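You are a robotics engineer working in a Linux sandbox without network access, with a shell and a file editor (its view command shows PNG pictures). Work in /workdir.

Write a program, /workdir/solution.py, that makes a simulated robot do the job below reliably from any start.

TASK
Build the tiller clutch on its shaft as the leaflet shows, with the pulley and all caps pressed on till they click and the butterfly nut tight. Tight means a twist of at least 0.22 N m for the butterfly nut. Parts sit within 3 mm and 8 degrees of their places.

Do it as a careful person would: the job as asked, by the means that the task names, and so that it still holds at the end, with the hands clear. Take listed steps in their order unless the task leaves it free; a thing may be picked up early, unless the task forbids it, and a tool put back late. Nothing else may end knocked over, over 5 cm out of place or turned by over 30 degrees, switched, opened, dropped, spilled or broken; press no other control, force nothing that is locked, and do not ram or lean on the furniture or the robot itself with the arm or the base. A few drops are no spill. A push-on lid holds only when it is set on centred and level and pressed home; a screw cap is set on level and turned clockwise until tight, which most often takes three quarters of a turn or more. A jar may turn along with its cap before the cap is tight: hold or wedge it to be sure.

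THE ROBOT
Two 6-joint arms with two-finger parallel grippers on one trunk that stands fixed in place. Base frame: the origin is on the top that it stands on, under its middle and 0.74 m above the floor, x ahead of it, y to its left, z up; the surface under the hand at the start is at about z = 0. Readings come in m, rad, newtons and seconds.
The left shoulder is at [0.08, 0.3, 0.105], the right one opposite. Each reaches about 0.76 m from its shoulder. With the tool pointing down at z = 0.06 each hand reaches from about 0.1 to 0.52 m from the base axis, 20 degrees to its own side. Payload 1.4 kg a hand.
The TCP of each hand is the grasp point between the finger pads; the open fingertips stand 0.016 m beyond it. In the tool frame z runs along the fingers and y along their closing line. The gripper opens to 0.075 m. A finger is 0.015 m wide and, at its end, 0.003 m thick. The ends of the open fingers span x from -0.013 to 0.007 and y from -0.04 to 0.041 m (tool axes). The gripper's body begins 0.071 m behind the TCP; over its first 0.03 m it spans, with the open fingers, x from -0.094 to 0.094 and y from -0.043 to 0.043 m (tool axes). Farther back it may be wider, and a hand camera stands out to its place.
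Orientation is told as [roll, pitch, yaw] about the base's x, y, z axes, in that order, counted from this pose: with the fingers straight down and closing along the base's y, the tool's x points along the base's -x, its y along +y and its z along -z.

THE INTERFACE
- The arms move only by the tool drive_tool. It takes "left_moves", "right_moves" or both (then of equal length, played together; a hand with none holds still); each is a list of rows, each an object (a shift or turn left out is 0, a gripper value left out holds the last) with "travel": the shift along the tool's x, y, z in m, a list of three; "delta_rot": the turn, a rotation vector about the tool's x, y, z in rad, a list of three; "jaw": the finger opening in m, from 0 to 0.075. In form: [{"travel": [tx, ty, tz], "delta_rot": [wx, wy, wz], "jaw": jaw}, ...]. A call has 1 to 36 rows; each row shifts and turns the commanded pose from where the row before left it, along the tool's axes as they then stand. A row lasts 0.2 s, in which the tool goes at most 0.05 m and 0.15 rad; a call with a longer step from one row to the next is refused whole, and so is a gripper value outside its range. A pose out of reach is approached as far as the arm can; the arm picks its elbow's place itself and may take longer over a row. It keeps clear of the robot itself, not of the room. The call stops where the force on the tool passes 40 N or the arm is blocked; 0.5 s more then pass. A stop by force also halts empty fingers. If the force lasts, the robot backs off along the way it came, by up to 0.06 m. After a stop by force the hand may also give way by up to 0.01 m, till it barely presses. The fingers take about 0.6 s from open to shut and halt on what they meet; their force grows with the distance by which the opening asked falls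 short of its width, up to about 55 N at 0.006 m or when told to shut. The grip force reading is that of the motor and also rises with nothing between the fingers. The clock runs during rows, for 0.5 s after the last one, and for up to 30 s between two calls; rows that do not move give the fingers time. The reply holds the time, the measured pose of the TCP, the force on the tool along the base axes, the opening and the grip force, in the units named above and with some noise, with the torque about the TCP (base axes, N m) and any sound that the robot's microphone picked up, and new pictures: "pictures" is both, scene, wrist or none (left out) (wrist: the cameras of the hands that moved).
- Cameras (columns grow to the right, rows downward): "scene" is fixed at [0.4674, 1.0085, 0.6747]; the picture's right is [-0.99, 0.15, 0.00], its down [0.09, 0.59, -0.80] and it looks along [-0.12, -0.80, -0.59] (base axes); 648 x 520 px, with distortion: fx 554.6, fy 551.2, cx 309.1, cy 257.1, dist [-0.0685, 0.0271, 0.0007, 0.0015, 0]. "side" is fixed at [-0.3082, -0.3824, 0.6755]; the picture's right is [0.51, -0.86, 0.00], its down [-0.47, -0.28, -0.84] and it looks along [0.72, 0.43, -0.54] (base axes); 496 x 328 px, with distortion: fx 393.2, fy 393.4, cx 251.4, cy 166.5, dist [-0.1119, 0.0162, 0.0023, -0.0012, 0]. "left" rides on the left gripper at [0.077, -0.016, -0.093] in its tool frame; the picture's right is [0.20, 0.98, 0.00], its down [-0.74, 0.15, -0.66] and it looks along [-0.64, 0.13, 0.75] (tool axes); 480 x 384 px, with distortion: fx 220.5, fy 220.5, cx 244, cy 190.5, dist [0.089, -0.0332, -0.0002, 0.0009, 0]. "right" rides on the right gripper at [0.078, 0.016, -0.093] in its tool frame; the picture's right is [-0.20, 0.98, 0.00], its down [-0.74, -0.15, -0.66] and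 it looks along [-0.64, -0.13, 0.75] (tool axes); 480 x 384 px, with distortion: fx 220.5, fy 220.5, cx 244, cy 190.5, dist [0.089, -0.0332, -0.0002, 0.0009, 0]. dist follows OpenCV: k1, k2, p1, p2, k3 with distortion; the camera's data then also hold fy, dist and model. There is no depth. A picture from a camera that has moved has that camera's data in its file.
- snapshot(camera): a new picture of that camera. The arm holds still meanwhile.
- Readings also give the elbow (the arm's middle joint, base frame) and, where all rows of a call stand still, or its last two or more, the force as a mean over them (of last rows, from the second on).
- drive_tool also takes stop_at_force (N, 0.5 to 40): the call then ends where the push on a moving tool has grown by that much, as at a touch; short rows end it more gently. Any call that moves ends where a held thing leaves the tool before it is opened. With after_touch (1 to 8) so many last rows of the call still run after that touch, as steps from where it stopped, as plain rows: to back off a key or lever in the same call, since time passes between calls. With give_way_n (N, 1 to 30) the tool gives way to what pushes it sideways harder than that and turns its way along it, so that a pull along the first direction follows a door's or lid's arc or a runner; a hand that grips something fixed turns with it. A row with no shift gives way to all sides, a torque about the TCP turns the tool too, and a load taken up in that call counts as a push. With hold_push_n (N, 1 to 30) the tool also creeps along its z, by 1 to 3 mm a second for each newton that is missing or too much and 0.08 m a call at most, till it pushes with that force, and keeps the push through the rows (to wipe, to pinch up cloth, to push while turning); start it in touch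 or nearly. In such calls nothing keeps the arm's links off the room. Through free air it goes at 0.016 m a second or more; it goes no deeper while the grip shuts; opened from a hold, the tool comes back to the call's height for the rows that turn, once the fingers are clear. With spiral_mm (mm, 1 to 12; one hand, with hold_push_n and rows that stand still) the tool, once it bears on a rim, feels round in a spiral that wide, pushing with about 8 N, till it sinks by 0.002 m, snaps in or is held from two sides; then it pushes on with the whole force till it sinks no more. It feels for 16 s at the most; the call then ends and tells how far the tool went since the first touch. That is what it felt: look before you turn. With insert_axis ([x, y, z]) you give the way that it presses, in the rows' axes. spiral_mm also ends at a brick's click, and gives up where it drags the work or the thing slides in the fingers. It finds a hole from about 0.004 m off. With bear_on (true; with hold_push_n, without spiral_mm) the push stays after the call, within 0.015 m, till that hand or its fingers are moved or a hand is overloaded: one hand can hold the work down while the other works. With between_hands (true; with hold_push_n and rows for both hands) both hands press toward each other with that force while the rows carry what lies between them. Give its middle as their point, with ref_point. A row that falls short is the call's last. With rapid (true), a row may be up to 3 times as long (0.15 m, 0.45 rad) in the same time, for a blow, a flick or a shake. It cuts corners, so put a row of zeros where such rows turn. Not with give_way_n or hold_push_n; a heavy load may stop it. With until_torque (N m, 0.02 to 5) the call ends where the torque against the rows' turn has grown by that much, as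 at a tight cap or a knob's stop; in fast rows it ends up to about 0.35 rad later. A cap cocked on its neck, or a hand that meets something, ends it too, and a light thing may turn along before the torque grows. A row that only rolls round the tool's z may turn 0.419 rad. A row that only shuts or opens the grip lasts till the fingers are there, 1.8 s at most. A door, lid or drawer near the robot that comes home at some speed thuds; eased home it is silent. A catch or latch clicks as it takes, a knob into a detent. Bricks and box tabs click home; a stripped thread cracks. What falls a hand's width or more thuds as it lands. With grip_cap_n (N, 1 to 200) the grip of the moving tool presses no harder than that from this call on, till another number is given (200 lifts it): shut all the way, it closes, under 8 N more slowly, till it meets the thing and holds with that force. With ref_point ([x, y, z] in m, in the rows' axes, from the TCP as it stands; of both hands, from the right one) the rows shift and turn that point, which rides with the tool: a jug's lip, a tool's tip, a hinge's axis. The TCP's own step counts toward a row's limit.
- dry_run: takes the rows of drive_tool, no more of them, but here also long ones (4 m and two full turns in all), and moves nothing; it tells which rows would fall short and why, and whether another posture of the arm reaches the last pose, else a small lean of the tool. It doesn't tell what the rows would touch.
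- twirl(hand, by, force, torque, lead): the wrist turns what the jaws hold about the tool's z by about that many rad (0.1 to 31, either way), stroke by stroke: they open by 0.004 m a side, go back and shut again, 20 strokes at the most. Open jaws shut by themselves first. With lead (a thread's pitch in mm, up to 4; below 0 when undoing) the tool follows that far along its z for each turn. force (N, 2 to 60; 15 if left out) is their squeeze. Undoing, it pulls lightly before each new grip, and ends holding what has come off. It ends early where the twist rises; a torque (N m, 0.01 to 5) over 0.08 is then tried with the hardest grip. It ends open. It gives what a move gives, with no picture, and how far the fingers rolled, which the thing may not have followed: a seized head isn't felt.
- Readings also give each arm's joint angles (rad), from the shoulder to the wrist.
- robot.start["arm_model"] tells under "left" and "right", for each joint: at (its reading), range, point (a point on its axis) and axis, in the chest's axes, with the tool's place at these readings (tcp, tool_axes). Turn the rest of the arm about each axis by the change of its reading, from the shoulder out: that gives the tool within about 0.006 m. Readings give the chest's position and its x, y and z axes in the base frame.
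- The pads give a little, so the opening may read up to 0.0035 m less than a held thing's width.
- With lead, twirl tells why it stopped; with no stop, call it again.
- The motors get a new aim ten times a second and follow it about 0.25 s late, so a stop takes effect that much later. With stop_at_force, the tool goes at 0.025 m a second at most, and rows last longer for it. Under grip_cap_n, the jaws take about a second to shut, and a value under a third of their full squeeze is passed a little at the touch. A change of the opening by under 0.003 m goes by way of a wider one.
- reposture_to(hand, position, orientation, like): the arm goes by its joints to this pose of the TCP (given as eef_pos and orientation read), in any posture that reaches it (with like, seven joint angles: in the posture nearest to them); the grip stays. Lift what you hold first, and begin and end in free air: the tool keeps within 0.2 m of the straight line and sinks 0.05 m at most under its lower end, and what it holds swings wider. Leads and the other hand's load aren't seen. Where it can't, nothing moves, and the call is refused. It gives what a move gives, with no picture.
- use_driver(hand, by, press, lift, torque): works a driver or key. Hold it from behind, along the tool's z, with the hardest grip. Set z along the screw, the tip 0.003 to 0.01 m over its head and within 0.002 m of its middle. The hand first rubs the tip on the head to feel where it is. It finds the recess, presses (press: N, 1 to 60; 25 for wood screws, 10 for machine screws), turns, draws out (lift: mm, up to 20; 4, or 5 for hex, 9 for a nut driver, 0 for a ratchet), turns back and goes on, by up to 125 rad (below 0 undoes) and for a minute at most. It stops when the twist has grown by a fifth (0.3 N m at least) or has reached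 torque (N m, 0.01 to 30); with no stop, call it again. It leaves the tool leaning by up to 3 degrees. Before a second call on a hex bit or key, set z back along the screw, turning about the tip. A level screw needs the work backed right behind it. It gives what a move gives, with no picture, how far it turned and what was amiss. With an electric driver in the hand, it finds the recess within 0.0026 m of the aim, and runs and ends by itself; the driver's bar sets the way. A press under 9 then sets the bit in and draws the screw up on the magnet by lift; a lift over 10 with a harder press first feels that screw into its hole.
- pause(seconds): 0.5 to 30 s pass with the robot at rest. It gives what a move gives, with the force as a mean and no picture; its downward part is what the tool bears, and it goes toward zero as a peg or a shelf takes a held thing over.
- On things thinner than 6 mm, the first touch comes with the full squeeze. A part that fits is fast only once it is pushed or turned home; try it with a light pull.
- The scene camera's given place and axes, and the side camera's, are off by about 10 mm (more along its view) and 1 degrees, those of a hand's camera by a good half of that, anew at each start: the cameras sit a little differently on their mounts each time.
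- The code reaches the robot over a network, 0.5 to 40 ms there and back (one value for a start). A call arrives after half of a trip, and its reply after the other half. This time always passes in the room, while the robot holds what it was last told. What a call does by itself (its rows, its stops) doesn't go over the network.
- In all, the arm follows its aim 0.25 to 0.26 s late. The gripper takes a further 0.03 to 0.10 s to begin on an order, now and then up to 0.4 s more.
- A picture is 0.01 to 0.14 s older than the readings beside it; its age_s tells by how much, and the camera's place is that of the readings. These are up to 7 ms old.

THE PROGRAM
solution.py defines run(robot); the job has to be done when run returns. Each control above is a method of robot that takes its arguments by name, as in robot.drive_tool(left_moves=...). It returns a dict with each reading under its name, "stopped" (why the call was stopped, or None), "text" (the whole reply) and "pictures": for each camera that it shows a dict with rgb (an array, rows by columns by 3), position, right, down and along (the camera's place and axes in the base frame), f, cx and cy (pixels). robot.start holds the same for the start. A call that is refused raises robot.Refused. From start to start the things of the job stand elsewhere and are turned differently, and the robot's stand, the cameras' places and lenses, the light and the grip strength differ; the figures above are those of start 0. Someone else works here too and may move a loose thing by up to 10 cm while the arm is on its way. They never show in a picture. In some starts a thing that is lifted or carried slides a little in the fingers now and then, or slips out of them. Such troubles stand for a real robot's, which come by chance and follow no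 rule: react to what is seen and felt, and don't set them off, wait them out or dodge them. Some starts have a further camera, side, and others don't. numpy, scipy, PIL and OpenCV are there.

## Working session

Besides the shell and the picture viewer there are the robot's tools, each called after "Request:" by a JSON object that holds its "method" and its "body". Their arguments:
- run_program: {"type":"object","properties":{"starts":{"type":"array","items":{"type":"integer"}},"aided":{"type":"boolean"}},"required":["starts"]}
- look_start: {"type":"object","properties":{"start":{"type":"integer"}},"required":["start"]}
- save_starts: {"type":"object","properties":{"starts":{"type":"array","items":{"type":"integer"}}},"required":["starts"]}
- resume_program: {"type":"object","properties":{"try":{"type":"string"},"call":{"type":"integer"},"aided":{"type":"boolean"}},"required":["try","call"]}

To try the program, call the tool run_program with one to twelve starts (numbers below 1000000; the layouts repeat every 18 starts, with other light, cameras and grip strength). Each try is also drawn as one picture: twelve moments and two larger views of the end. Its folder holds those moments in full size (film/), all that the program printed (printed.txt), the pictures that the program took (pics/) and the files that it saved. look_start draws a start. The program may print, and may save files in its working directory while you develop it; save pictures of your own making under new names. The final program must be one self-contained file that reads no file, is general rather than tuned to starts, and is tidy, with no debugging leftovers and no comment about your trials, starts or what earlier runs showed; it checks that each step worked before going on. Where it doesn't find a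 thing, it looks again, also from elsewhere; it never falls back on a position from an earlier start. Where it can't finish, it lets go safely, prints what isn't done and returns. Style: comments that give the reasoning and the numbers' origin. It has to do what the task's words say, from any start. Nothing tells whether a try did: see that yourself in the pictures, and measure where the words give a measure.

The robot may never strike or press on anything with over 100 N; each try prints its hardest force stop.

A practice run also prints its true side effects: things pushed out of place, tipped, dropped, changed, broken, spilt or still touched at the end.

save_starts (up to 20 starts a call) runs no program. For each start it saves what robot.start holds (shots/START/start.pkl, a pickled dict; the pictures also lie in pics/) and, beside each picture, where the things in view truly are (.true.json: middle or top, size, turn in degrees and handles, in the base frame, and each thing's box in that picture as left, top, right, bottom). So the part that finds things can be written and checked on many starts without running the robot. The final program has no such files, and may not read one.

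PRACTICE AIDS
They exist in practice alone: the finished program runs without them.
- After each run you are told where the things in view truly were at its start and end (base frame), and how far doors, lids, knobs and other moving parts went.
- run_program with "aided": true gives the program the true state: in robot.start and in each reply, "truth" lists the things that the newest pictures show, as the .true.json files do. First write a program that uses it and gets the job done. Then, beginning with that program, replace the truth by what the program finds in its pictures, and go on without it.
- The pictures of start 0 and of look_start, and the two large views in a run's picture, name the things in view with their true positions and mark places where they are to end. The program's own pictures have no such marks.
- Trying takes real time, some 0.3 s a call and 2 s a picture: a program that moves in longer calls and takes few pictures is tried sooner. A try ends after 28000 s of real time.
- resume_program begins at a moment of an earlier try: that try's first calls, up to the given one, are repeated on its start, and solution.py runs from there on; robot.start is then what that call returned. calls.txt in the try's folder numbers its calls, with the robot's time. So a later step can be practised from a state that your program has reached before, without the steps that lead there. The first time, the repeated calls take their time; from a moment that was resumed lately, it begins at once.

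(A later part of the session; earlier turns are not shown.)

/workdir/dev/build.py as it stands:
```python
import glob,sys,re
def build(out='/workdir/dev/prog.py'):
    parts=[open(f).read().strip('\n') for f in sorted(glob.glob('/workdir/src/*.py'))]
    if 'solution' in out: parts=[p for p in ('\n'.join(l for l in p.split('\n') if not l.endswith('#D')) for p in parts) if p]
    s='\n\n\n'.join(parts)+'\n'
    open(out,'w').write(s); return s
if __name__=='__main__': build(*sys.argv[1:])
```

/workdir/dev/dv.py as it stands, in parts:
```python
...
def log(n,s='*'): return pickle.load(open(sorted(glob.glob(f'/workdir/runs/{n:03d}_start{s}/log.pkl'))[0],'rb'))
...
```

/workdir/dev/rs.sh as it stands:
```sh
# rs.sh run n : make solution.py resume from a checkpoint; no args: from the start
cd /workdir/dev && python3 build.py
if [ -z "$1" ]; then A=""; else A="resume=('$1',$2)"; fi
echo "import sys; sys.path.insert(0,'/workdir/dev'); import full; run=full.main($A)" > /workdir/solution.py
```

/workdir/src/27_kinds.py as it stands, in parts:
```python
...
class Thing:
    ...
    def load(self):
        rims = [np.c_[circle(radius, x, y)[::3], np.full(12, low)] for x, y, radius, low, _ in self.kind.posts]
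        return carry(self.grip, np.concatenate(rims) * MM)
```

Request:
{"method": "run_program", "body": {"starts": [112,113,114,115,116,117,118,119,120,121,122,123]}}

```text
start 112: the program ran to its end; ended at 814 s after 435 calls; force stops 0; side effects: none; picture: runs/050_start112/film.png
truly, at the start (base frame, m): clutch shoe middle [0.284, 0.216, 0.007], turned 61.0 degrees; clutch shoe middle [0.144, 0.291, 0.007], turned 177.0 degrees; clutch shoe middle [0.341, 0.36, 0.007], turned 178.0 degrees; thrust washer middle [0.399, 0.248, 0.023], turned -94.0 degrees; bearing sleeve middle [0.223, 0.157, 0.014], turned -23.0 degrees; clutch drum middle [0.327, -0.175, 0.025], turned -142.0 degrees; top washer middle [0.395, 0.193, 0.023], turned -94.0 degrees; pin cap middle [0.385, 0.353, 0.005], turned 172.0 degrees; pin cap middle [0.468, 0.221, 0.005], turned -34.0 degrees; pin cap middle [0.381, -0.058, 0.005], turned -39.0 degrees; belt pulley middle [0.389, -0.35, 0.009], turned -102.0 degrees; butterfly nut middle [0.188, -0.102, 0.011], turned -80.0 degrees; thread cap middle [0.216, -0.324, 0.007], turned -164.0 degrees; washer peg board middle [0.397, 0.22, 0.014], turned -94.0 degrees; clutch leaflet middle [0.609, 0.08, 0.133], turned -92.0 degrees
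truly, at the end (base frame, m): clutch shoe middle [0.332, 0.038, 0.052], turned -24.0 degrees; clutch shoe middle [0.302, 0.079, 0.052], turned 95.0 degrees; clutch shoe middle [0.281, 0.033, 0.052], turned -145.0 degrees; thrust washer middle [0.305, 0.05, 0.067], turned -52.0 degrees; clutch drum middle [0.305, 0.05, 0.071], turned -114.0 degrees; top washer middle [0.305, 0.05, 0.098], turned -86.0 degrees; pin cap middle [0.321, 0.021, 0.063], turned 125.0 degrees; pin cap middle [0.272, 0.05, 0.063], turned -26.0 degrees; belt pulley middle [0.305, 0.05, 0.081], turned -44.0 degrees; butterfly nut middle [0.305, 0.05, 0.11], turned -81.0 degrees; thread cap middle [0.305, 0.05, 0.122], turned -30.0 degrees; washer peg board middle [0.396, 0.22, 0.014], turned -94.0 degrees
The clutch is built.

start 113: the program ran to its end; ended at 768 s after 427 calls; force stops 0; side effects: none; picture: runs/050_start113/film.png
truly, at the start (base frame, m): clutch shoe middle [0.217, -0.166, 0.007], turned 25.0 degrees; clutch shoe middle [0.334, 0.085, 0.007], turned 13.0 degrees; clutch shoe middle [0.311, -0.067, 0.007], turned -156.0 degrees; thrust washer middle [0.46, -0.072, 0.023], turned -78.0 degrees; bearing sleeve middle [0.39, -0.36, 0.014], turned 20.0 degrees; clutch drum middle [0.222, -0.355, 0.025], turned 92.0 degrees; top washer middle [0.472, -0.127, 0.023], turned -78.0 degrees; pin cap middle [0.402, -0.067, 0.005], turned -4.0 degrees; pin cap middle [0.265, 0.224, 0.005], turned 33.0 degrees; pin cap middle [0.148, -0.016, 0.005], turned -89.0 degrees; belt pulley middle [0.477, -0.26, 0.009], turned 85.0 degrees; washer peg board middle [0.466, -0.1, 0.014], turned -78.0 degrees; clutch leaflet middle [0.631, -0.106, 0.133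], turned -88.0 degrees
truly, at the end (base frame, m): clutch shoe middle [0.382, -0.212, 0.052], turned -25.0 degrees; clutch shoe middle [0.352, -0.17, 0.052], turned 95.0 degrees; clutch shoe middle [0.331, -0.217, 0.052], turned -145.0 degrees; thrust washer middle [0.355, -0.2, 0.067], turned -106.0 degrees; bearing sleeve middle [0.355, -0.2, 0.083], turned 45.0 degrees; clutch drum middle [0.355, -0.2, 0.071], turned 163.0 degrees; top washer middle [0.355, -0.2, 0.098], turned -72.0 degrees; pin cap middle [0.322, -0.2, 0.063], turned -28.0 degrees; belt pulley middle [0.355, -0.2, 0.081], turned 86.0 degrees; butterfly nut middle [0.355, -0.2, 0.11], turned 30.0 degrees; thread cap middle [0.355, -0.2, 0.122], turned -22.0 degrees
Trying again, as the pin cap is no longer there.
The clutch is built.

start 114: the program ran to its end; ended at 808 s after 417 calls; force stops 0; side effects: none; picture: runs/050_start114/film.png
truly, at the start (base frame, m): clutch shoe middle [0.4, -0.097, 0.007], turned 90.0 degrees; clutch shoe middle [0.436, 0.342, 0.007], turned 26.0 degrees; clutch shoe middle [0.225, 0.24, 0.007], turned -42.0 degrees; thrust washer middle [0.442, 0.255, 0.023], turned -93.0 degrees; bearing sleeve middle [0.085, -0.096, 0.014], turned 52.0 degrees; clutch drum middle [0.14, 0.098, 0.025], turned 76.0 degrees; top washer middle [0.439, 0.199, 0.023], turned -93.0 degrees; pin cap middle [0.374, 0.132, 0.005], turned -10.0 degrees; pin cap middle [0.335, 0.172, 0.005], turned 174.0 degrees; pin cap middle [0.195, 0.393, 0.005], turned 120.0 degrees; belt pulley middle [0.242, -0.101, 0.009], turned 86.0 degrees; butterfly nut middle [0.325, -0.152, 0.011], turned -45.0 degrees; thread cap middle [0.347, -0.303, 0.007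], turned -48.0 degrees; washer peg board middle [0.44, 0.227, 0.014], turned -93.0 degrees; clutch leaflet middle [0.596, 0.104, 0.133], turned -88.0 degrees
truly, at the end (base frame, m): clutch shoe middle [0.302, 0.079, 0.052], turned 95.0 degrees; clutch shoe middle [0.332, 0.038, 0.052], turned -25.0 degrees; clutch shoe middle [0.281, 0.033, 0.052], turned -145.0 degrees; thrust washer middle [0.305, 0.05, 0.067], turned -142.0 degrees; bearing sleeve middle [0.305, 0.05, 0.083], turned 89.0 degrees; clutch drum middle [0.304, 0.05, 0.071], turned 85.0 degrees; top washer middle [0.305, 0.05, 0.098], turned -111.0 degrees; pin cap middle [0.272, 0.05, 0.063], turned 159.0 degrees; belt pulley middle [0.304, 0.05, 0.081], turned 115.0 degrees; butterfly nut middle [0.305, 0.05, 0.11], turned -61.0 degrees; thread cap middle [0.305, 0.05, 0.122], turned 44.0 degrees; washer peg board middle [0.44, 0.227, 0.014], turned -93.0 degrees
The clutch is built.

start 115: the program ran to its end; ended at 916 s after 507 calls; force stops 0; side effects: none; picture: runs/050_start115/film.png
truly, at the start (base frame, m): clutch shoe middle [0.185, 0.115, 0.007], turned -62.0 degrees; clutch shoe middle [0.458, -0.057, 0.007], turned -168.0 degrees; clutch shoe middle [0.219, -0.187, 0.007], turned 150.0 degrees; thrust washer middle [0.256, 0.064, 0.023], turned -32.0 degrees; bearing sleeve middle [0.597, -0.162, 0.014], turned -72.0 degrees; clutch drum middle [0.533, -0.254, 0.025], turned -44.0 degrees; top washer middle [0.303, 0.034, 0.023], turned -32.0 degrees; pin cap middle [0.26, -0.225, 0.005], turned -99.0 degrees; pin cap middle [0.175, -0.147, 0.005], turned -164.0 degrees; pin cap middle [0.413, 0.029, 0.005], turned -105.0 degrees; belt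 pulley middle [0.696, -0.284, 0.009], turned 58.0 degrees; butterfly nut middle [0.32, -0.329, 0.011], turned 63.0 degrees; thread cap middle [0.535, -0.394, 0.007], turned 176.0 degrees; washer peg board middle [0.279, 0.049, 0.014], turned -32.0 degrees; clutch leaflet middle [0.62, 0.026, 0.133], turned -47.0 degrees
truly, at the end (base frame, m): clutch shoe middle [0.37, -0.155, 0.052], turned 140.0 degrees; clutch shoe middle [0.388, -0.203, 0.052], turned -100.0 degrees; clutch shoe middle [0.42, -0.162, 0.052], turned 20.0 degrees; thrust washer middle [0.392, -0.173, 0.067], turned -106.0 degrees; bearing sleeve middle [0.392, -0.173, 0.083], turned -84.0 degrees; clutch drum middle [0.392, -0.173, 0.071], turned -31.0 degrees; top washer middle [0.392, -0.173, 0.098], turned -47.0 degrees; pin cap middle [0.424, -0.182, 0.063], turned -99.0 degrees; belt pulley middle [0.392, -0.173, 0.081], turned 97.0 degrees; butterfly nut middle [0.392, -0.173, 0.11], turned -46.0 degrees; thread cap middle [0.392, -0.173, 0.122], turned 176.0 degrees
Trying again, as the pulley doesn't go on.
The clutch is built.

start 116: the program ran to its end; ended at 1114 s after 594 calls; force stops 0; side effects: none; picture: runs/050_start116/film.png
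truly, at the start (base frame, m): clutch shoe middle [0.14, 0.036, 0.007], turned -129.0 degrees; clutch shoe middle [0.33, -0.022, 0.007], turned 41.0 degrees; clutch shoe middle [0.194, -0.179, 0.007], turned -154.0 degrees; thrust washer middle [0.261, 0.138, 0.023], turned -19.0 degrees; bearing sleeve middle [0.413, 0.199, 0.014], turned -31.0 degrees; clutch drum middle [0.664, 0.156, 0.025], turned 144.0 degrees; top washer middle [0.314, 0.12, 0.023], turned -19.0 degrees; pin cap middle [0.5, -0.124, 0.005], turned 72.0 degrees; pin cap middle [0.394, -0.007, 0.005], turned -170.0 degrees; pin cap middle [0.394, 0.116, 0.005], turned -34.0 degrees; belt pulley middle [0.695, 0.03, 0.009], turned -119.0 degrees; butterfly nut middle [0.538, 0.174, 0.011], turned 93.0 degrees; thread cap middle [0.465, -0.097, 0.007], turned -79.0 degrees; washer peg board middle [0.288, 0.129, 0.014], turned -19.0 degrees; clutch leaflet middle [0.473, 0.358, 0.133], turned -2.0 degrees
truly, at the end (base frame, m): clutch shoe middle [0.517, 0.031, 0.052], turned -54.0 degrees; clutch shoe middle [0.47, 0.052, 0.052], turned -176.0 degrees; clutch shoe middle [0.512, 0.082, 0.052], turned 65.0 degrees; thrust washer middle [0.5, 0.055, 0.067], turned -24.0 degrees; bearing sleeve middle [0.5, 0.055, 0.083], turned -63.0 degrees; clutch drum middle [0.499, 0.055, 0.071], turned 126.0 degrees; top washer middle [0.499, 0.055, 0.098], turned 47.0 degrees; pin cap middle [0.529, 0.072, 0.063], turned 71.0 degrees; belt pulley middle [0.499, 0.055, 0.081], turned -78.0 degrees; butterfly nut middle [0.5, 0.055, 0.11], turned 42.0 degrees; thread cap middle [0.5, 0.055, 0.122], turned -29.0 degrees; clutch leaflet middle [0.473, 0.358, 0.133], turned -2.0 degrees; washer peg board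 middle [0.288, 0.129, 0.014], turned -19.0 degrees
Trying again, as the pulley doesn't go on.
The clutch is built.

start 117: the program ran to its end; ended at 819 s after 444 calls; force stops 0; side effects: none; picture: runs/050_start117/film.png
truly, at the start (base frame, m): clutch shoe middle [0.445, 0.168, 0.007], turned 20.0 degrees; clutch shoe middle [0.125, -0.173, 0.007], turned -156.0 degrees; clutch shoe middle [0.189, 0.11, 0.007], turned -78.0 degrees; thrust washer middle [0.251, 0.033, 0.023], turned -43.0 degrees; bearing sleeve middle [0.266, -0.14, 0.014], turned -63.0 degrees; clutch drum middle [0.571, -0.268, 0.025], turned 173.0 degrees; top washer middle [0.292, -0.006, 0.023], turned -43.0 degrees; pin cap middle [0.497, -0.111, 0.005], turned 105.0 degrees; pin cap middle [0.4, -0.036, 0.005], turned 112.0 degrees; pin cap middle [0.227, -0.243, 0.005], turned 80.0 degrees; belt pulley middle [0.433, -0.406, 0.009], turned 80.0 degrees; butterfly nut middle [0.361, -0.07, 0.011], turned 57.0 degrees; thread cap middle [0.545, -0.112, 0.007], turned -48.0 degrees; washer peg board middle [0.271, 0.014, 0.014], turned -43.0 degrees; clutch leaflet middle [0.667, -0.03, 0.133], turned -46.0 degrees
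truly, at the end (base frame, m): clutch shoe middle [0.42, -0.163, 0.052], turned 21.0 degrees; clutch shoe middle [0.37, -0.154, 0.052], turned 140.0 degrees; clutch shoe middle [0.388, -0.203, 0.052], turned -100.0 degrees; thrust washer middle [0.393, -0.173, 0.067], turned -116.0 degrees; bearing sleeve middle [0.392, -0.173, 0.083], turned -78.0 degrees; clutch drum middle [0.392, -0.173, 0.071], turned -174.0 degrees; top washer middle [0.392, -0.174, 0.098], turned -47.0 degrees; pin cap middle [0.369, -0.197, 0.063], turned 148.0 degrees; pin cap middle [0.424, -0.182, 0.063], turned 79.0 degrees; pin cap middle [0.384, -0.141, 0.063], turned 155.0 degrees; belt pulley middle [0.392, -0.173, 0.081], turned 122.0 degrees; butterfly nut middle [0.392, -0.173, 0.11], turned -18.0 degrees; thread cap middle [0.392, -0.173, 0.122], turned -29.0 degrees
Trying again, as the right hand doesn't get down to the thread cap.
The clutch is built.

start 118: the program ran to its end; ended at 825 s after 444 calls; force stops 0; side effects: none; picture: runs/050_start118/film.png
truly, at the start (base frame, m): clutch shoe middle [0.225, 0.02, 0.007], turned -59.0 degrees; clutch shoe middle [0.545, 0.079, 0.007], turned 150.0 degrees; clutch shoe middle [0.475, -0.134, 0.007], turned 13.0 degrees; thrust washer middle [0.448, 0.007, 0.023], turned -93.0 degrees; bearing sleeve middle [0.164, -0.256, 0.014], turned 19.0 degrees; clutch drum middle [0.338, -0.374, 0.025], turned 65.0 degrees; top washer middle [0.445, -0.049, 0.023], turned -93.0 degrees; pin cap middle [0.353, -0.089, 0.005], turned -59.0 degrees; pin cap middle [0.535, -0.155, 0.005], turned 80.0 degrees; pin cap middle [0.502, -0.042, 0.005], turned -17.0 degrees; belt pulley middle [0.19, -0.414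, 0.009], turned 74.0 degrees; butterfly nut middle [0.492, -0.307, 0.011], turned 156.0 degrees; thread cap middle [0.289, -0.599, 0.007], turned -83.0 degrees; clutch leaflet middle [0.668, -0.197, 0.133], turned -92.0 degrees; washer peg board middle [0.446, -0.021, 0.014], turned -93.0 degrees
truly, at the end (base frame, m): clutch shoe middle [0.331, -0.217, 0.052], turned -145.0 degrees; clutch shoe middle [0.352, -0.171, 0.052], turned 96.0 degrees; clutch shoe middle [0.382, -0.212, 0.052], turned -24.0 degrees; bearing sleeve middle [0.355, -0.2, 0.083], turned -57.0 degrees; clutch drum middle [0.354, -0.2, 0.071], turned 93.0 degrees; top washer middle [0.355, -0.2, 0.098], turned -69.0 degrees; pin cap middle [0.371, -0.229, 0.063], turned -24.0 degrees; belt pulley middle [0.354, -0.2, 0.081], turned 142.0 degrees; butterfly nut middle [0.355, -0.2, 0.11], turned 156.0 degrees; thread cap middle [0.355, -0.2, 0.122], turned -44.0 degrees
Trying again, as the right arm didn't get through (stopped in row 13 (right hand): the held thing left the tool; the commanded pose is now the measured one).
The clutch is built.

start 119: the program ran to its end; ended at 809 s after 427 calls; force stops 0; side effects: none; picture: runs/050_start119/film.png
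truly, at the start (base frame, m): clutch shoe middle [0.196, 0.214, 0.007], turned -21.0 degrees; clutch shoe middle [0.432, 0.045, 0.007], turned 177.0 degrees; clutch shoe middle [0.232, 0.436, 0.007], turned -96.0 degrees; thrust washer middle [0.398, 0.227, 0.023], turned -104.0 degrees; bearing sleeve middle [0.422, -0.181, 0.014], turned 136.0 degrees; clutch drum middle [0.309, -0.168, 0.025], turned -88.0 degrees; top washer middle [0.385, 0.173, 0.023], turned -104.0 degrees; pin cap middle [0.251, 0.325, 0.005], turned 177.0 degrees; pin cap middle [0.332, 0.314, 0.005], turned 143.0 degrees; pin cap middle [0.181, 0.136, 0.005], turned 150.0 degrees; belt pulley middle [0.424, -0.274, 0.009], turned -19.0 degrees; butterfly nut middle [0.211, -0.202, 0.011], turned 60.0 degrees; thread cap middle [0.219, -0.065, 0.007], turned 87.0 degrees; washer peg board middle [0.391, 0.2, 0.014], turned -104.0 degrees; clutch leaflet middle [0.594, 0.173, 0.133], turned -94.0 degrees
truly, at the end (base frame, m): clutch shoe middle [0.281, 0.033, 0.052], turned -144.0 degrees; clutch shoe middle [0.332, 0.038, 0.052], turned -26.0 degrees; clutch shoe middle [0.302, 0.08, 0.052], turned 95.0 degrees; thrust washer middle [0.305, 0.05, 0.068], turned -153.0 degrees; bearing sleeve middle [0.305, 0.05, 0.083], turned 179.0 degrees; clutch drum middle [0.283, -0.026, 0.051], turned -36.0 degrees; top washer middle [0.385, 0.173, 0.023], turned -104.0 degrees; pin cap middle [0.272, 0.05, 0.063], turned 31.0 degrees; pin cap middle [0.321, 0.021, 0.063], turned 101.0 degrees; pin cap middle [0.321, 0.079, 0.063], turned -151.0 degrees; belt pulley middle [0.424, -0.274, 0.009], turned -19.0 degrees; butterfly nut middle [0.211, -0.202, 0.011], turned 60.0 degrees; thread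 cap middle [0.219, -0.065, 0.007], turned 87.0 degrees; washer peg board middle [0.391, 0.2, 0.014], turned -104.0 degrees
Trying again, as the right arm didn't get through (stopped in row 10 (right hand): the held thing left the tool; the commanded pose is now the measured one).
Stopping, as no drum is to be seen. Not done: drum, pulley, top washer, butterfly nut, thread cap.

start 120: the program ran to its end; ended at 1128 s after 603 calls; force stops 0; side effects: none; picture: runs/050_start120/film.png
truly, at the start (base frame, m): clutch shoe middle [0.428, -0.103, 0.007], turned 24.0 degrees; clutch shoe middle [0.274, -0.03, 0.007], turned -119.0 degrees; clutch shoe middle [0.078, 0.09, 0.007], turned 76.0 degrees; thrust washer middle [0.234, 0.184, 0.023], turned 12.0 degrees; bearing sleeve middle [0.475, 0.139, 0.014], turned -176.0 degrees; clutch drum middle [0.567, 0.158, 0.025], turned 107.0 degrees; top washer middle [0.289, 0.196, 0.023], turned 12.0 degrees; pin cap middle [0.462, 0.198, 0.005], turned -16.0 degrees; pin cap middle [0.341, -0.057, 0.005], turned 52.0 degrees; pin cap middle [0.016, -0.078, 0.005], turned -130.0 degrees; belt pulley middle [0.683, 0.231, 0.009], turned -111.0 degrees; butterfly nut middle [0.497, -0.067, 0.011], turned 121.0 degrees; thread cap middle [0.741, 0.003, 0.007], turned -30.0 degrees; clutch leaflet middle [0.378, 0.375, 0.133], turned -2.0 degrees; washer peg board middle [0.262, 0.19, 0.014], turned 12.0 degrees
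truly, at the end (base frame, m): clutch shoe middle [0.412, 0.082, 0.052], turned 65.0 degrees; clutch shoe middle [0.417, 0.031, 0.052], turned -55.0 degrees; clutch shoe middle [0.37, 0.052, 0.052], turned -175.0 degrees; thrust washer middle [0.4, 0.055, 0.067], turned -27.0 degrees; bearing sleeve middle [0.4, 0.055, 0.083], turned 78.0 degrees; clutch drum middle [0.4, 0.055, 0.071], turned 97.0 degrees; top washer middle [0.4, 0.054, 0.098], turned -74.0 degrees; pin cap middle [0.371, 0.072, 0.063], turned 117.0 degrees; belt pulley middle [0.4, 0.055, 0.081], turned -145.0 degrees; butterfly nut middle [0.4, 0.055, 0.11], turned -38.0 degrees; thread cap middle [0.4, 0.055, 0.122], turned 21.0 degrees; clutch leaflet middle [0.378, 0.375, 0.133], turned -2.0 degrees; washer peg board middle [0.261, 0.19, 0.014], turned 12.0 degrees
Trying again, as the left arm can't get there.
Trying again, as the right arm didn't get through (out of reach).
Trying again, as the pulley doesn't go on.
Trying again, as the pulley lies differently than it seemed.
Trying again, as the thread cap has slid in the fingers.
The clutch is built.

start 121: the program ran to its end; ended at 906 s after 496 calls; force stops 0; side effects: none; picture: runs/050_start121/film.png
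truly, at the start (base frame, m): clutch shoe middle [0.21, 0.163, 0.007], turned 176.0 degrees; clutch shoe middle [0.26, 0.31, 0.007], turned -154.0 degrees; clutch shoe middle [0.255, 0.509, 0.007], turned -75.0 degrees; thrust washer middle [0.466, 0.291, 0.023], turned -64.0 degrees; bearing sleeve middle [0.552, -0.075, 0.014], turned 18.0 degrees; clutch drum middle [0.148, 0.047, 0.025], turned 122.0 degrees; top washer middle [0.49, 0.241, 0.023], turned -64.0 degrees; pin cap middle [0.549, 0.461, 0.005], turned 150.0 degrees; pin cap middle [0.439, 0.044, 0.005], turned 47.0 degrees; pin cap middle [0.372, 0.552, 0.005], turned 108.0 degrees; belt pulley middle [0.293, -0.013, 0.009], turned 66.0 degrees; butterfly nut middle [0.478, 0.094, 0.011], turned 99.0 degrees; thread cap middle [0.294, -0.151, 0.007], turned -9.0 degrees
truly, at the end (base frame, m): clutch shoe middle [0.352, 0.23, 0.052], turned 94.0 degrees; clutch shoe middle [0.382, 0.188, 0.052], turned -25.0 degrees; clutch shoe middle [0.331, 0.183, 0.052], turned -146.0 degrees; thrust washer middle [0.355, 0.2, 0.067], turned -121.0 degrees; bearing sleeve middle [0.355, 0.2, 0.083], turned 28.0 degrees; clutch drum middle [0.355, 0.2, 0.071], turned 172.0 degrees; top washer middle [0.354, 0.2, 0.098], turned -69.0 degrees; pin cap middle [0.322, 0.2, 0.063], turned 135.0 degrees; pin cap middle [0.371, 0.171, 0.063], turned 27.0 degrees; belt pulley middle [0.355, 0.2, 0.081], turned 95.0 degrees; butterfly nut middle [0.355, 0.2, 0.11], turned 46.0 degrees; thread cap middle [0.355, 0.2, 0.122], turned 73.0 degrees; washer peg board middle [0.478, 0.266, 0.014], turned -65.0 degrees
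The clutch is built.

start 122: the program ran to its end; ended at 958 s after 502 calls; force stops 0; side effects: none; picture: runs/050_start122/film.png
truly, at the start (base frame, m): clutch shoe middle [0.144, -0.162, 0.007], turned -103.0 degrees; clutch shoe middle [0.26, -0.089, 0.007], turned 140.0 degrees; clutch shoe middle [0.092, -0.058, 0.007], turned -59.0 degrees; thrust washer middle [0.327, 0.008, 0.023], turned -58.0 degrees; bearing sleeve middle [0.443, -0.512, 0.014], turned 131.0 degrees; clutch drum middle [0.508, -0.187, 0.025], turned -32.0 degrees; top washer middle [0.356, -0.04, 0.023], turned -58.0 degrees; pin cap middle [0.033, 0.06, 0.005], turned 126.0 degrees; pin cap middle [0.449, -0.034, 0.005], turned -132.0 degrees; pin cap middle [0.427, -0.059, 0.005], turned -50.0 degrees; belt pulley middle [0.241, -0.312, 0.009], turned -104.0 degrees; butterfly nut middle [0.539, -0.377, 0.011], turned -129.0 degrees; thread cap middle [0.599, -0.391, 0.007], turned 48.0 degrees; washer peg board middle [0.342, -0.016, 0.014], turned -58.0 degrees; clutch leaflet middle [0.646, -0.047, 0.133], turned -44.0 degrees
truly, at the end (base frame, m): clutch shoe middle [0.334, -0.19, 0.052], turned 140.0 degrees; clutch shoe middle [0.384, -0.198, 0.052], turned 20.0 degrees; clutch shoe middle [0.352, -0.238, 0.052], turned -100.0 degrees; thrust washer middle [0.357, -0.209, 0.067], turned -113.0 degrees; bearing sleeve middle [0.357, -0.209, 0.083], turned 169.0 degrees; clutch drum middle [0.357, -0.209, 0.071], turned -22.0 degrees; top washer middle [0.356, -0.208, 0.098], turned -100.0 degrees; pin cap middle [0.349, -0.177, 0.063], turned 135.0 degrees; belt pulley middle [0.357, -0.209, 0.081], turned -62.0 degrees; butterfly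 nut middle [0.357, -0.209, 0.11], turned 134.0 degrees; thread cap middle [0.357, -0.209, 0.122], turned 31.0 degrees
Looking again, as no hand gets at the pin cap where it seems to lie.
Trying again, as the pin cap has slid in the fingers.
The clutch is built.

start 123: the program ran to its end; ended at 1061 s after 553 calls; force stops 0; side effects: none; picture: runs/050_start123/film.png
truly, at the start (base frame, m): clutch shoe middle [0.377, -0.121, 0.007], turned 27.0 degrees; clutch shoe middle [0.217, -0.094, 0.007], turned -74.0 degrees; clutch shoe middle [0.221, 0.025, 0.007], turned -114.0 degrees; thrust washer middle [0.292, 0.144, 0.023], turned 4.0 degrees; bearing sleeve middle [0.291, 0.05, 0.014], turned -96.0 degrees; clutch drum middle [0.613, 0.109, 0.025], turned -36.0 degrees; top washer middle [0.348, 0.148, 0.023], turned 4.0 degrees; pin cap middle [0.442, 0.122, 0.005], turned -109.0 degrees; pin cap middle [0.133, -0.027, 0.005], turned 155.0 degrees; pin cap middle [0.512, 0.162, 0.005], turned -69.0 degrees; belt pulley middle [0.697, -0.191, 0.009], turned 75.0 degrees; butterfly nut middle [0.451, -0.16, 0.011], turned 4.0 degrees; thread cap middle [0.78, -0.044, 0.007], turned -103.0 degrees; washer peg board middle [0.32, 0.146, 0.014], turned 4.0 degrees; clutch leaflet middle [0.544, 0.318, 0.133], turned 1.0 degrees
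truly, at the end (base frame, m): clutch shoe middle [0.462, 0.032, 0.052], turned 65.0 degrees; clutch shoe middle [0.467, -0.019, 0.052], turned -56.0 degrees; clutch shoe middle [0.421, 0.002, 0.052], turned -174.0 degrees; thrust washer middle [0.45, 0.005, 0.067], turned -34.0 degrees; bearing sleeve middle [0.45, 0.005, 0.083], turned -100.0 degrees; clutch drum middle [0.45, 0.005, 0.071], turned -35.0 degrees; top washer middle [0.45, 0.005, 0.098], turned 1.0 degrees; pin cap middle [0.421, 0.022, 0.063], turned -166.0 degrees; belt pulley middle [0.45, 0.005, 0.081], turned 163.0 degrees; butterfly nut middle [0.45, 0.005, 0.11], turned -1.0 degrees; thread cap middle [0.45, 0.005, 0.122], turned -141.0 degrees; washer peg board middle [0.32, 0.146, 0.014], turned 4.0 degrees; clutch leaflet middle [0.544, 0.318, 0.133], turned 1.0 degrees
Trying again, as the pulley doesn't go on.
Trying again, as the thread cap lies differently than it seemed.
The clutch is built.
```

View /workdir/runs/050_start119/film.png

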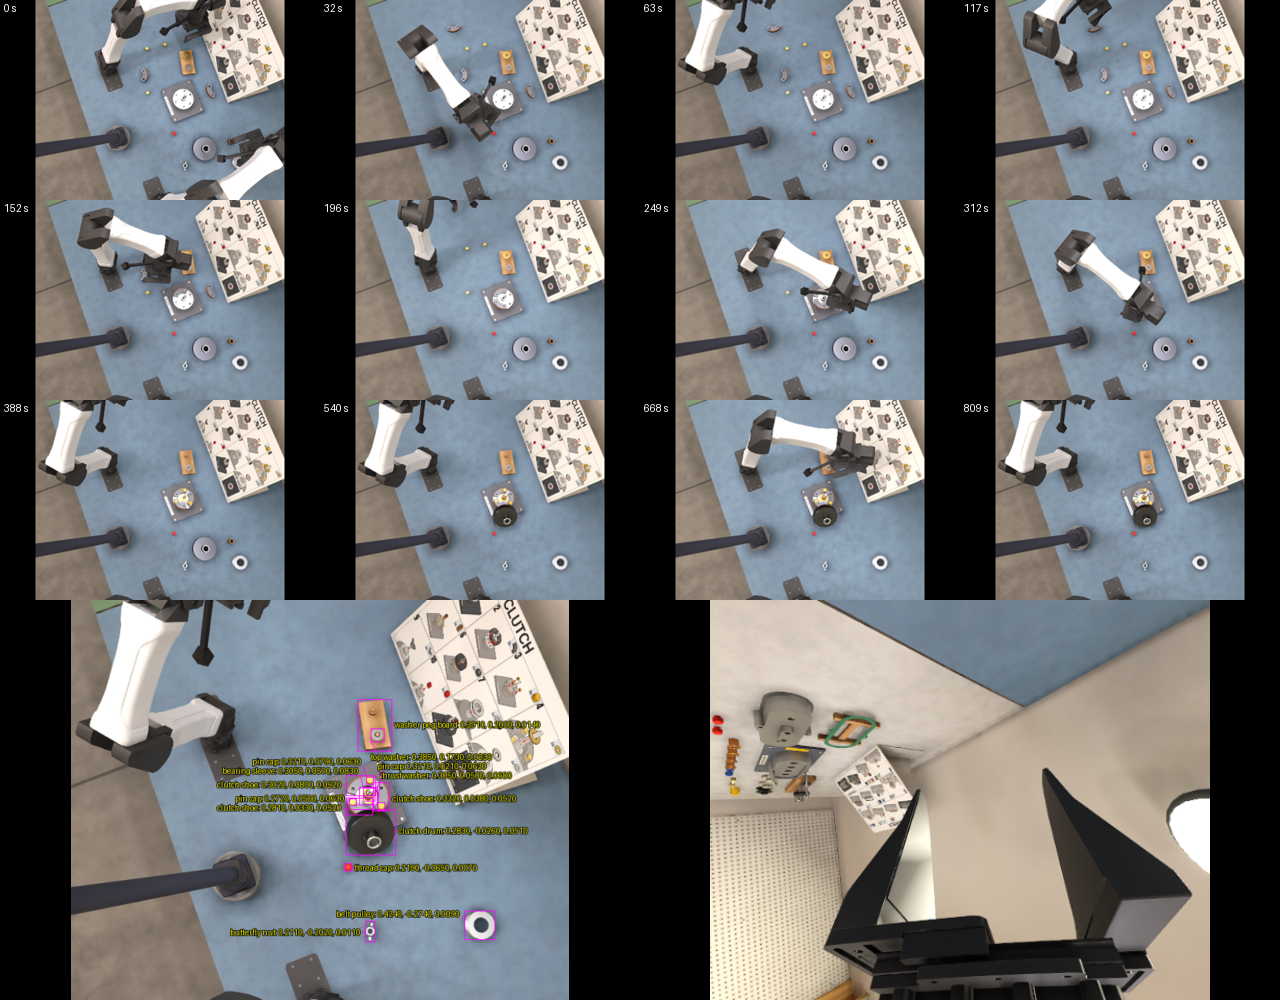

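```bash
cd /workdir; cp solution.py keep/solution_050.py; cp -r src keep/src_050; ls runs/050_start119 runs/050_start119/film; ls runs/050_start119/pics | grep png | tail -40 | tr '\n' ' '; head -c 600 runs/050_start119/calls.txt; grep -n "left the tool" runs/050_start119/calls.txt | cut -c1-300
```

```text
runs/050_start119:
calls.txt
film
film.png
pics
printed.txt
solution.py

runs/050_start119/film:
00_0s.png
01_32s.png
02_63s.png
03_117s.png
04_152s.png
05_196s.png
06_249s.png
07_312s.png
08_388s.png
09_540s.png
10_668s.png
11_809s.png
326_left.png 331_right.png 335_left.png 339_right.png 344_left.png 347_left.png 350_left.png 354_right.png 357_right.png 361_right.png 364_right.png 367_right.png 371_left.png 376_right.png 379_right.png 383_left.png 386_left.png 391_right.png 395_left.png 398_left.png 401_left.png 404_left.png 407_left.png 411_left.png 415_right.png 418_right.png 422_left.png 426_right.png 431_left.png 435_right.png 438_right.png 442_left.png 445_left.png 450_right.png 453_right.png 457_left.png 461_right.png 465_left.png 470_right.png 473_right.png 1 6.9 s drive_tool
2 11.0 s drive_tool
3 17.1 s drive_tool
4 17.1 s snapshot
5 23.0 s drive_tool
6 23.1 s snapshot
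7 27.4 s drive_tool
8 27.4 s snapshot
9 32.1 s drive_tool
10 32.1 s snapshot
11 36.7 s drive_tool
12 40.2 s drive_tool
13 40.2 s snapshot
14 45.8 s drive_tool
15 45.8 s snapshot
16 48.7 s drive_tool
17 48.7 s snapshot
18 54.8 s drive_tool
19 54.8 s snapshot
20 63.0 s drive_tool
21 67.0 s drive_tool
22 67.0 s snapshot
23 71.8 s drive_tool
24 71.8 s snapshot
25 73.9 s drive_tool
26 73.9 s snapshot
27 80.3 s drive_tool
28 80.3 s snapshot
29 82.8 s drive_tool
30 82.8 s snapshot
31 86.
```

```bash
cd /workdir && bash dev/rs.sh && cat dev/full.py && cat dev/tr.sh
```

```text
from harness import *
NAMES={'shoe':'clutch shoe','drum':'clutch drum','pulley':'belt pulley'}
S=dict(rec=None,kind=None,b=None); IM=[]; NOTES=[]
def near_truth():
    b,rec=S['b'],S['rec']; a=S.get('arm'); T=[t for t in rec.log[-1].get('truth',[]) if t['name']==NAMES.get(S['kind'],S['kind'])]
    if not T or not a: return ''
    p=[x for x in b.arms if x.side==a][0].tool[:3,3]; t=min(T,key=lambda t:length(t['centre']-p)); return f"T{np.round(np.array(t['centre'])*1000).astype(int)} y{t['yaw']:.0f} t{t.get('tilt')}"
def note(tag,*a):
    if tag=='plan': S['kind'],S['arm']=a[:2]
    if a and isinstance(a[0],View):
        v,sh,g,f=a; im=crop(v,[(sh,f.pose)],150,1.0 if tag=='base' else 1.7,text=f"{S['rec'].n} {tag} {f.score:.2f}"); IM.append(im); NOTES.append((S['rec'].n,tag,S['kind'],g,f.pose,f.score,im,v.pose,v.arm.tool,v.arm.side,np.packbits(v.clear)))
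        a=(np.round(between(g,f.pose)*K6,1),round(f.score,2))
    print(' ' if tag!='plan' else '',S['rec'].n,tag,*a,near_truth() if tag not in('base','plan') else '',file=S['f'],flush=True)
def say(*a): print(S['rec'].n,'!',*a,file=S['f'],flush=True); (a[0]!='search' and 'emul' not in a[0]) and print(S['rec'].n,' '.join(map(str,a)).replace('Trying again, as the ','')[:300 if 'File' in a[0] else 90])
prog.note=note; prog.print=say
def ck(b,name):
    n=S['rec'].n; pickle.dump(b,open(f'ck{n}.pkl','wb')); print('== ck',n,name,round(max(r.get('clock',0) for r in S['rec'].log[-3:])),file=S['f'],flush=True)
def job(b,upto=None):
    for step in STEPS:
        while sum(t.fitted and t.kind is step.kind for t in b.things)<len(step.seats): ck(b,step.kind.name); fit_part(b,step)
        if step.kind is NUT and not getattr(b,'tight',0): ck(b,'tighten'); S['kind']=NUT.name; S['arm']='left'; tighten(b,[t for t in b.things if t.fitted and t.kind is NUT][0],step); b.tight=1
        if step.kind is upto: return
    ck(b,'done')
    for a in b.arms: b.park(a)
    print('DONE clicks',b.link.clicks)
def main(resume=None,body=job):
    def run(robot):
        rec=S['rec']=Rec(robot); S['f']=open('trace.txt','w'); NOTES.clear()
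        try:
            if resume: b=S['b']=restore(rec,*resume)
            else:
                b=S['b']=Bench(rec); b.get_bearings(); ck(b,'bearings'); b.search({s.kind:len(s.seats) for s in STEPS},20)
            body(b)
        except Setback as e: say('GAVE UP',e)
        except Exception: say(traceback.format_exc()[-600:])
        pickle.dump(rec.log,open('log.pkl','wb')); pickle.dump(NOTES,open('notes.pkl','wb'))
    return run
#!/bin/bash
# tr.sh run_start lo hi [exclude-regex]
sed 's/  */ /g; s/\[ /[/g; s/^ //; s/ \]/]/g' /workdir/runs/$1/trace.txt | awk -v lo=$2 -v hi=$3 '($1!="==" && $1>=lo && $1<=hi) || ($1=="==" && $3>=lo && $3<=hi)' | grep -v -E "${4:-seated| base }" | cut -c1-120
```

Request:
{"method": "run_program", "body": {"starts": [115,119,120,123], "aided": true}}

```text
start 115: the program ran to its end; ended at 860 s after 459 calls; force stops 0; side effects: none; picture: runs/051_start115/film.png
truly, at the start (base frame, m): clutch shoe middle [0.185, 0.115, 0.007], turned -62.0 degrees; clutch shoe middle [0.458, -0.057, 0.007], turned -168.0 degrees; clutch shoe middle [0.219, -0.187, 0.007], turned 150.0 degrees; thrust washer middle [0.256, 0.064, 0.023], turned -32.0 degrees; bearing sleeve middle [0.597, -0.162, 0.014], turned -72.0 degrees; clutch drum middle [0.533, -0.254, 0.025], turned -44.0 degrees; top washer middle [0.303, 0.034, 0.023], turned -32.0 degrees; pin cap middle [0.26, -0.225, 0.005], turned -99.0 degrees; pin cap middle [0.175, -0.147, 0.005], turned -164.0 degrees; pin cap middle [0.413, 0.029, 0.005], turned -105.0 degrees; belt pulley middle [0.696, -0.284, 0.009], turned 58.0 degrees; butterfly nut middle [0.32, -0.329, 0.011], turned 63.0 degrees; thread cap middle [0.535, -0.394, 0.007], turned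 176.0 degrees; washer peg board middle [0.279, 0.049, 0.014], turned -32.0 degrees; clutch leaflet middle [0.62, 0.026, 0.133], turned -47.0 degrees
truly, at the end (base frame, m): clutch shoe middle [0.37, -0.154, 0.052], turned 141.0 degrees; clutch shoe middle [0.387, -0.202, 0.052], turned -100.0 degrees; clutch shoe middle [0.42, -0.162, 0.052], turned 20.0 degrees; thrust washer middle [0.393, -0.173, 0.067], turned -106.0 degrees; bearing sleeve middle [0.393, -0.173, 0.083], turned -91.0 degrees; clutch drum middle [0.392, -0.173, 0.071], turned -32.0 degrees; top washer middle [0.392, -0.173, 0.098], turned -48.0 degrees; pin cap middle [0.424, -0.182, 0.063], turned -98.0 degrees; belt pulley middle [0.392, -0.173, 0.081], turned 68.0 degrees; butterfly nut middle [0.392, -0.173, 0.11], turned -24.0 degrees; thread cap middle [0.392, -0.173, 0.122], turned -176.0 degrees
DONE clicks 5

start 119: the program ran to its end; ended at 849 s after 440 calls; force stops 0; side effects: none; picture: runs/051_start119/film.png
truly, at the start (base frame, m): clutch shoe middle [0.196, 0.214, 0.007], turned -21.0 degrees; clutch shoe middle [0.432, 0.045, 0.007], turned 177.0 degrees; clutch shoe middle [0.232, 0.436, 0.007], turned -96.0 degrees; thrust washer middle [0.398, 0.227, 0.023], turned -104.0 degrees; bearing sleeve middle [0.422, -0.181, 0.014], turned 136.0 degrees; clutch drum middle [0.309, -0.168, 0.025], turned -88.0 degrees; top washer middle [0.385, 0.173, 0.023], turned -104.0 degrees; pin cap middle [0.251, 0.325, 0.005], turned 177.0 degrees; pin cap middle [0.332, 0.314, 0.005], turned 143.0 degrees; pin cap middle [0.181, 0.136, 0.005], turned 150.0 degrees; belt pulley middle [0.424, -0.274, 0.009], turned -19.0 degrees; butterfly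 nut middle [0.211, -0.202, 0.011], turned 60.0 degrees; thread cap middle [0.219, -0.065, 0.007], turned 87.0 degrees; washer peg board middle [0.391, 0.2, 0.014], turned -104.0 degrees; clutch leaflet middle [0.594, 0.173, 0.133], turned -94.0 degrees
truly, at the end (base frame, m): clutch shoe middle [0.281, 0.033, 0.052], turned -145.0 degrees; clutch shoe middle [0.332, 0.038, 0.052], turned -25.0 degrees; clutch shoe middle [0.302, 0.08, 0.052], turned 95.0 degrees; thrust washer middle [0.305, 0.05, 0.067], turned -152.0 degrees; bearing sleeve middle [0.305, 0.05, 0.083], turned 170.0 degrees; clutch drum middle [0.305, 0.05, 0.071], turned -69.0 degrees; top washer middle [0.304, 0.049, 0.098], turned -67.0 degrees; pin cap middle [0.272, 0.05, 0.063], turned 9.0 degrees; pin cap middle [0.321, 0.021, 0.063], turned 105.0 degrees; pin cap middle [0.321, 0.079, 0.063], turned -147.0 degrees; belt pulley middle [0.305, 0.05, 0.081], turned 38.0 degrees; butterfly nut middle [0.305, 0.05, 0.11], turned -50.0 degrees; thread cap middle [0.305, 0.05, 0.122], turned 98.0 degrees; washer peg board middle [0.391, 0.201, 0.014], turned -104.0 degrees
DONE clicks 4

start 120: the program ran to its end; ended at 1014 s after 547 calls; force stops 0; side effects: none; picture: runs/051_start120/film.png
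truly, at the start (base frame, m): clutch shoe middle [0.428, -0.103, 0.007], turned 24.0 degrees; clutch shoe middle [0.274, -0.03, 0.007], turned -119.0 degrees; clutch shoe middle [0.078, 0.09, 0.007], turned 76.0 degrees; thrust washer middle [0.234, 0.184, 0.023], turned 12.0 degrees; bearing sleeve middle [0.475, 0.139, 0.014], turned -176.0 degrees; clutch drum middle [0.567, 0.158, 0.025], turned 107.0 degrees; top washer middle [0.289, 0.196, 0.023], turned 12.0 degrees; pin cap middle [0.462, 0.198, 0.005], turned -16.0 degrees; pin cap middle [0.341, -0.057, 0.005], turned 52.0 degrees; pin cap middle [0.016, -0.078, 0.005], turned -130.0 degrees; belt pulley middle [0.683, 0.231, 0.009], turned -111.0 degrees; butterfly nut middle [0.497, -0.067, 0.011], turned 121.0 degrees; thread cap middle [0.741, 0.003, 0.007], turned -30.0 degrees; clutch leaflet middle [0.378, 0.375, 0.133], turned -2.0 degrees; washer peg board middle [0.262, 0.19, 0.014], turned 12.0 degrees
truly, at the end (base frame, m): clutch shoe middle [0.412, 0.082, 0.052], turned 65.0 degrees; clutch shoe middle [0.418, 0.031, 0.052], turned -55.0 degrees; clutch shoe middle [0.371, 0.052, 0.052], turned -175.0 degrees; thrust washer middle [0.4, 0.055, 0.067], turned -33.0 degrees; bearing sleeve middle [0.4, 0.055, 0.083], turned 81.0 degrees; clutch drum middle [0.399, 0.055, 0.071], turned 84.0 degrees; top washer middle [0.4, 0.054, 0.098], turned 8.0 degrees; pin cap middle [0.371, 0.072, 0.063], turned -32.0 degrees; belt pulley middle [0.399, 0.055, 0.081], turned -144.0 degrees; butterfly nut middle [0.4, 0.055, 0.11], turned -23.0 degrees; thread cap middle [0.4, 0.055, 0.122], turned -2.0 degrees; clutch leaflet middle [0.378, 0.375, 0.133], turned -2.0 degrees; washer peg board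 middle [0.262, 0.19, 0.014], turned 12.0 degrees
516 thread cap doesn't go on.
DONE clicks 5

start 123: the program ran to its end; ended at 1312 s after 706 calls; force stops 0; side effects: none; picture: runs/051_start123/film.png
truly, at the start (base frame, m): clutch shoe middle [0.377, -0.121, 0.007], turned 27.0 degrees; clutch shoe middle [0.217, -0.094, 0.007], turned -74.0 degrees; clutch shoe middle [0.221, 0.025, 0.007], turned -114.0 degrees; thrust washer middle [0.292, 0.144, 0.023], turned 4.0 degrees; bearing sleeve middle [0.291, 0.05, 0.014], turned -96.0 degrees; clutch drum middle [0.613, 0.109, 0.025], turned -36.0 degrees; top washer middle [0.348, 0.148, 0.023], turned 4.0 degrees; pin cap middle [0.442, 0.122, 0.005], turned -109.0 degrees; pin cap middle [0.133, -0.027, 0.005], turned 155.0 degrees; pin cap middle [0.512, 0.162, 0.005], turned -69.0 degrees; belt pulley middle [0.697, -0.191, 0.009], turned 75.0 degrees; butterfly nut middle [0.451, -0.16, 0.011], turned 4.0 degrees; thread cap middle [0.78, -0.044, 0.007], turned -103.0 degrees; washer peg board middle [0.32, 0.146, 0.014], turned 4.0 degrees; clutch leaflet middle [0.544, 0.318, 0.133], turned 1.0 degrees
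truly, at the end (base frame, m): clutch shoe middle [0.462, 0.032, 0.052], turned 65.0 degrees; clutch shoe middle [0.467, -0.019, 0.052], turned -56.0 degrees; clutch shoe middle [0.421, 0.002, 0.052], turned -175.0 degrees; thrust washer middle [0.45, 0.005, 0.067], turned 9.0 degrees; bearing sleeve middle [0.45, 0.005, 0.083], turned -90.0 degrees; clutch drum middle [0.449, 0.005, 0.071], turned -27.0 degrees; top washer middle [0.449, 0.005, 0.098], turned 25.0 degrees; pin cap middle [0.479, 0.022, 0.063], turned 132.0 degrees; belt pulley middle [0.449, 0.005, 0.081], turned 176.0 degrees; butterfly nut middle [0.45, 0.005, 0.11], turned -74.0 degrees; thread cap middle [0.45, 0.005, 0.122], turned -100.0 degrees; washer peg board middle [0.319, 0.146, 0.014], turned 4.0 degrees; clutch leaflet middle [0.543, 0.32, 0.133], turned 0.0 degrees
244 pin cap doesn't go on.
474 pulley doesn't go on.
DONE clicks 5
```

```bash
cd /workdir/dev; cat harness.py | head -70; python3 - <<'E'
import pickle
L=pickle.load(open('/workdir/runs/051_start119/log.pkl','rb'))
for i,r in enumerate(L):
    if r.get('heard'): print(i,r['heard'])
print(L[5].keys())
E
```

```text
from dv import *
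import traceback
class Rec:
    def __init__(s,robot,n0=0):
        s._r=robot; s.start=robot.start; s.Refused=robot.Refused; s.log=[dict(robot.start,name='start',args={},tag='')]; s.tag=''; s.n=n0; s.t={}
    def __getattr__(s,name):
        if name.startswith('_'): raise AttributeError(name)
        def f(**k):
            t=time.time(); s.n+=1
            try: r=getattr(s._r,name)(**k)
            except s.Refused as e: s.log.append(dict(name=name,args=k,tag=s.tag,refused=str(e),n=s.n)); raise
            a=s.t.setdefault(name,[0,0]); a[0]+=1; a[1]+=time.time()-t
            s.log.append(dict(r,name=name,args=k,tag=s.tag,n=s.n)); return r
        return f
    def __reduce__(s): return (type(None),())
    def save(s): pickle.dump(s.log,open('log.pkl','wb')); print({k:(a,round(b)) for k,(a,b) in s.t.items()},'cpu',round(time.process_time()))
def extra(r): return [l for l in r.get('text','').split('\n') if l and not l.startswith(('left_','right_','clock','chest','stops so')) and 'joints allow' not in l]
def checkpoint(b,name=''):
    n=b.link.robot.n; pickle.dump(b,open(f'ck{n}.pkl','wb')); print('== ck',n,name)
def kind_named(n): return {k.name:k for k in vars(prog).values() if type(k) is Kind}[n]
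def fallen(i): return FALLEN[i]
Kind.__reduce__=lambda k:(kind_named,(k.name,)) if k.upright is k else (fallen,(FALLEN.index(k),))
def restore(rec,run,n):
    b=pickle.load(open(glob.glob(f'/workdir/runs/{run}*/ck{n}.pkl')[0],'rb')); b.link.robot=rec
    if rec: rec.n=n
    if run<'036': b.calibration.old=b.base; b.calibration.adjust(); b.calibration.adjust(); D=b.base@inverse(b.calibration.old); b.leaflet=D@b.leaflet; [setattr(t,'pose',D@t.pose) for t in b.things]
    if run<'039':
        b.leaflet=leaflet_solids(b.leaflet,5); b.workers=b.arms; b.sure=SURE
        for a in b.arms: a.burden=0
        for t in b.things: t.detours=0
    b.link.daring=0; b.__dict__.setdefault("dropped",None)
    return b
def guarded(f):
    def run(robot):
        rec=Rec(robot)
        try: f(rec)
        except Exception: print(traceback.format_exc()[-900:])
        rec.save()
    return run
class Sim:
    """kinematic stand-in for offline tests"""
    Refused=KeyError
    def __init__(s,st): s.start=st
def track(L,side):
    a=[x for x in Link(Sim(L[0])).arms if x.side==side][0]; C=a.told.copy(); O=[]
    for i,r in enumerate(L):
        rows=r['args'].get(side+'_moves') if 'args' in r else None
        if rows:
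            for w in rows: C=C@motion(w.get('travel',[0]*3)+w.get('delta_rot',[0]*3))
            a.read(r); J=between(a.told_tool(a.q),a.told_tool(a.q+1e-6*np.eye(6)))/1e-6; R=a.told[:3,:3]
            O.append(np.r_[a.q,posture(inverse(FEET[side])@C),-J@np.r_[a.force@R,a.torque@R],i])
    return np.array(O)
class Replay:
    """gives the logged replies back, up to a call"""
    Refused=KeyError
    def __init__(s,L,upto,n=0): s.start=L[0]; s.L={r.get('n'):r for r in L}; s.n=n; s.upto=upto; s.log=[]
    def __getattr__(s,name):
        if name.startswith('_'): raise AttributeError(name)
        def f(**k):
            s.n+=1
            if s.n>s.upto: raise StopAsyncIteration
            assert s.L[s.n]['name']==name,(s.n,name); s.log.append(s.L[s.n]); return s.L[s.n]
        return f
136 snap
156 snap
177 snap
274 snap
276 pop
435 snap
dict_keys(['stopped', 'text', 'clock', 'left_eef_pos', 'left_orientation', 'left_contact_force', 'left_wrist_torque', 'left_opening', 'left_grip_force', 'left_joint angles', 'left_elbow', 'right_eef_pos', 'right_orientation', 'right_contact_force', 'right_wrist_torque', 'right_opening', 'right_grip_force', 'right_joint angles', 'right_elbow', "left joints allow a turn about the tool's z of", 'chest position', 'chest axes', 'truth', 'pictures', 'name', 'args', 'tag', 'n'])
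```

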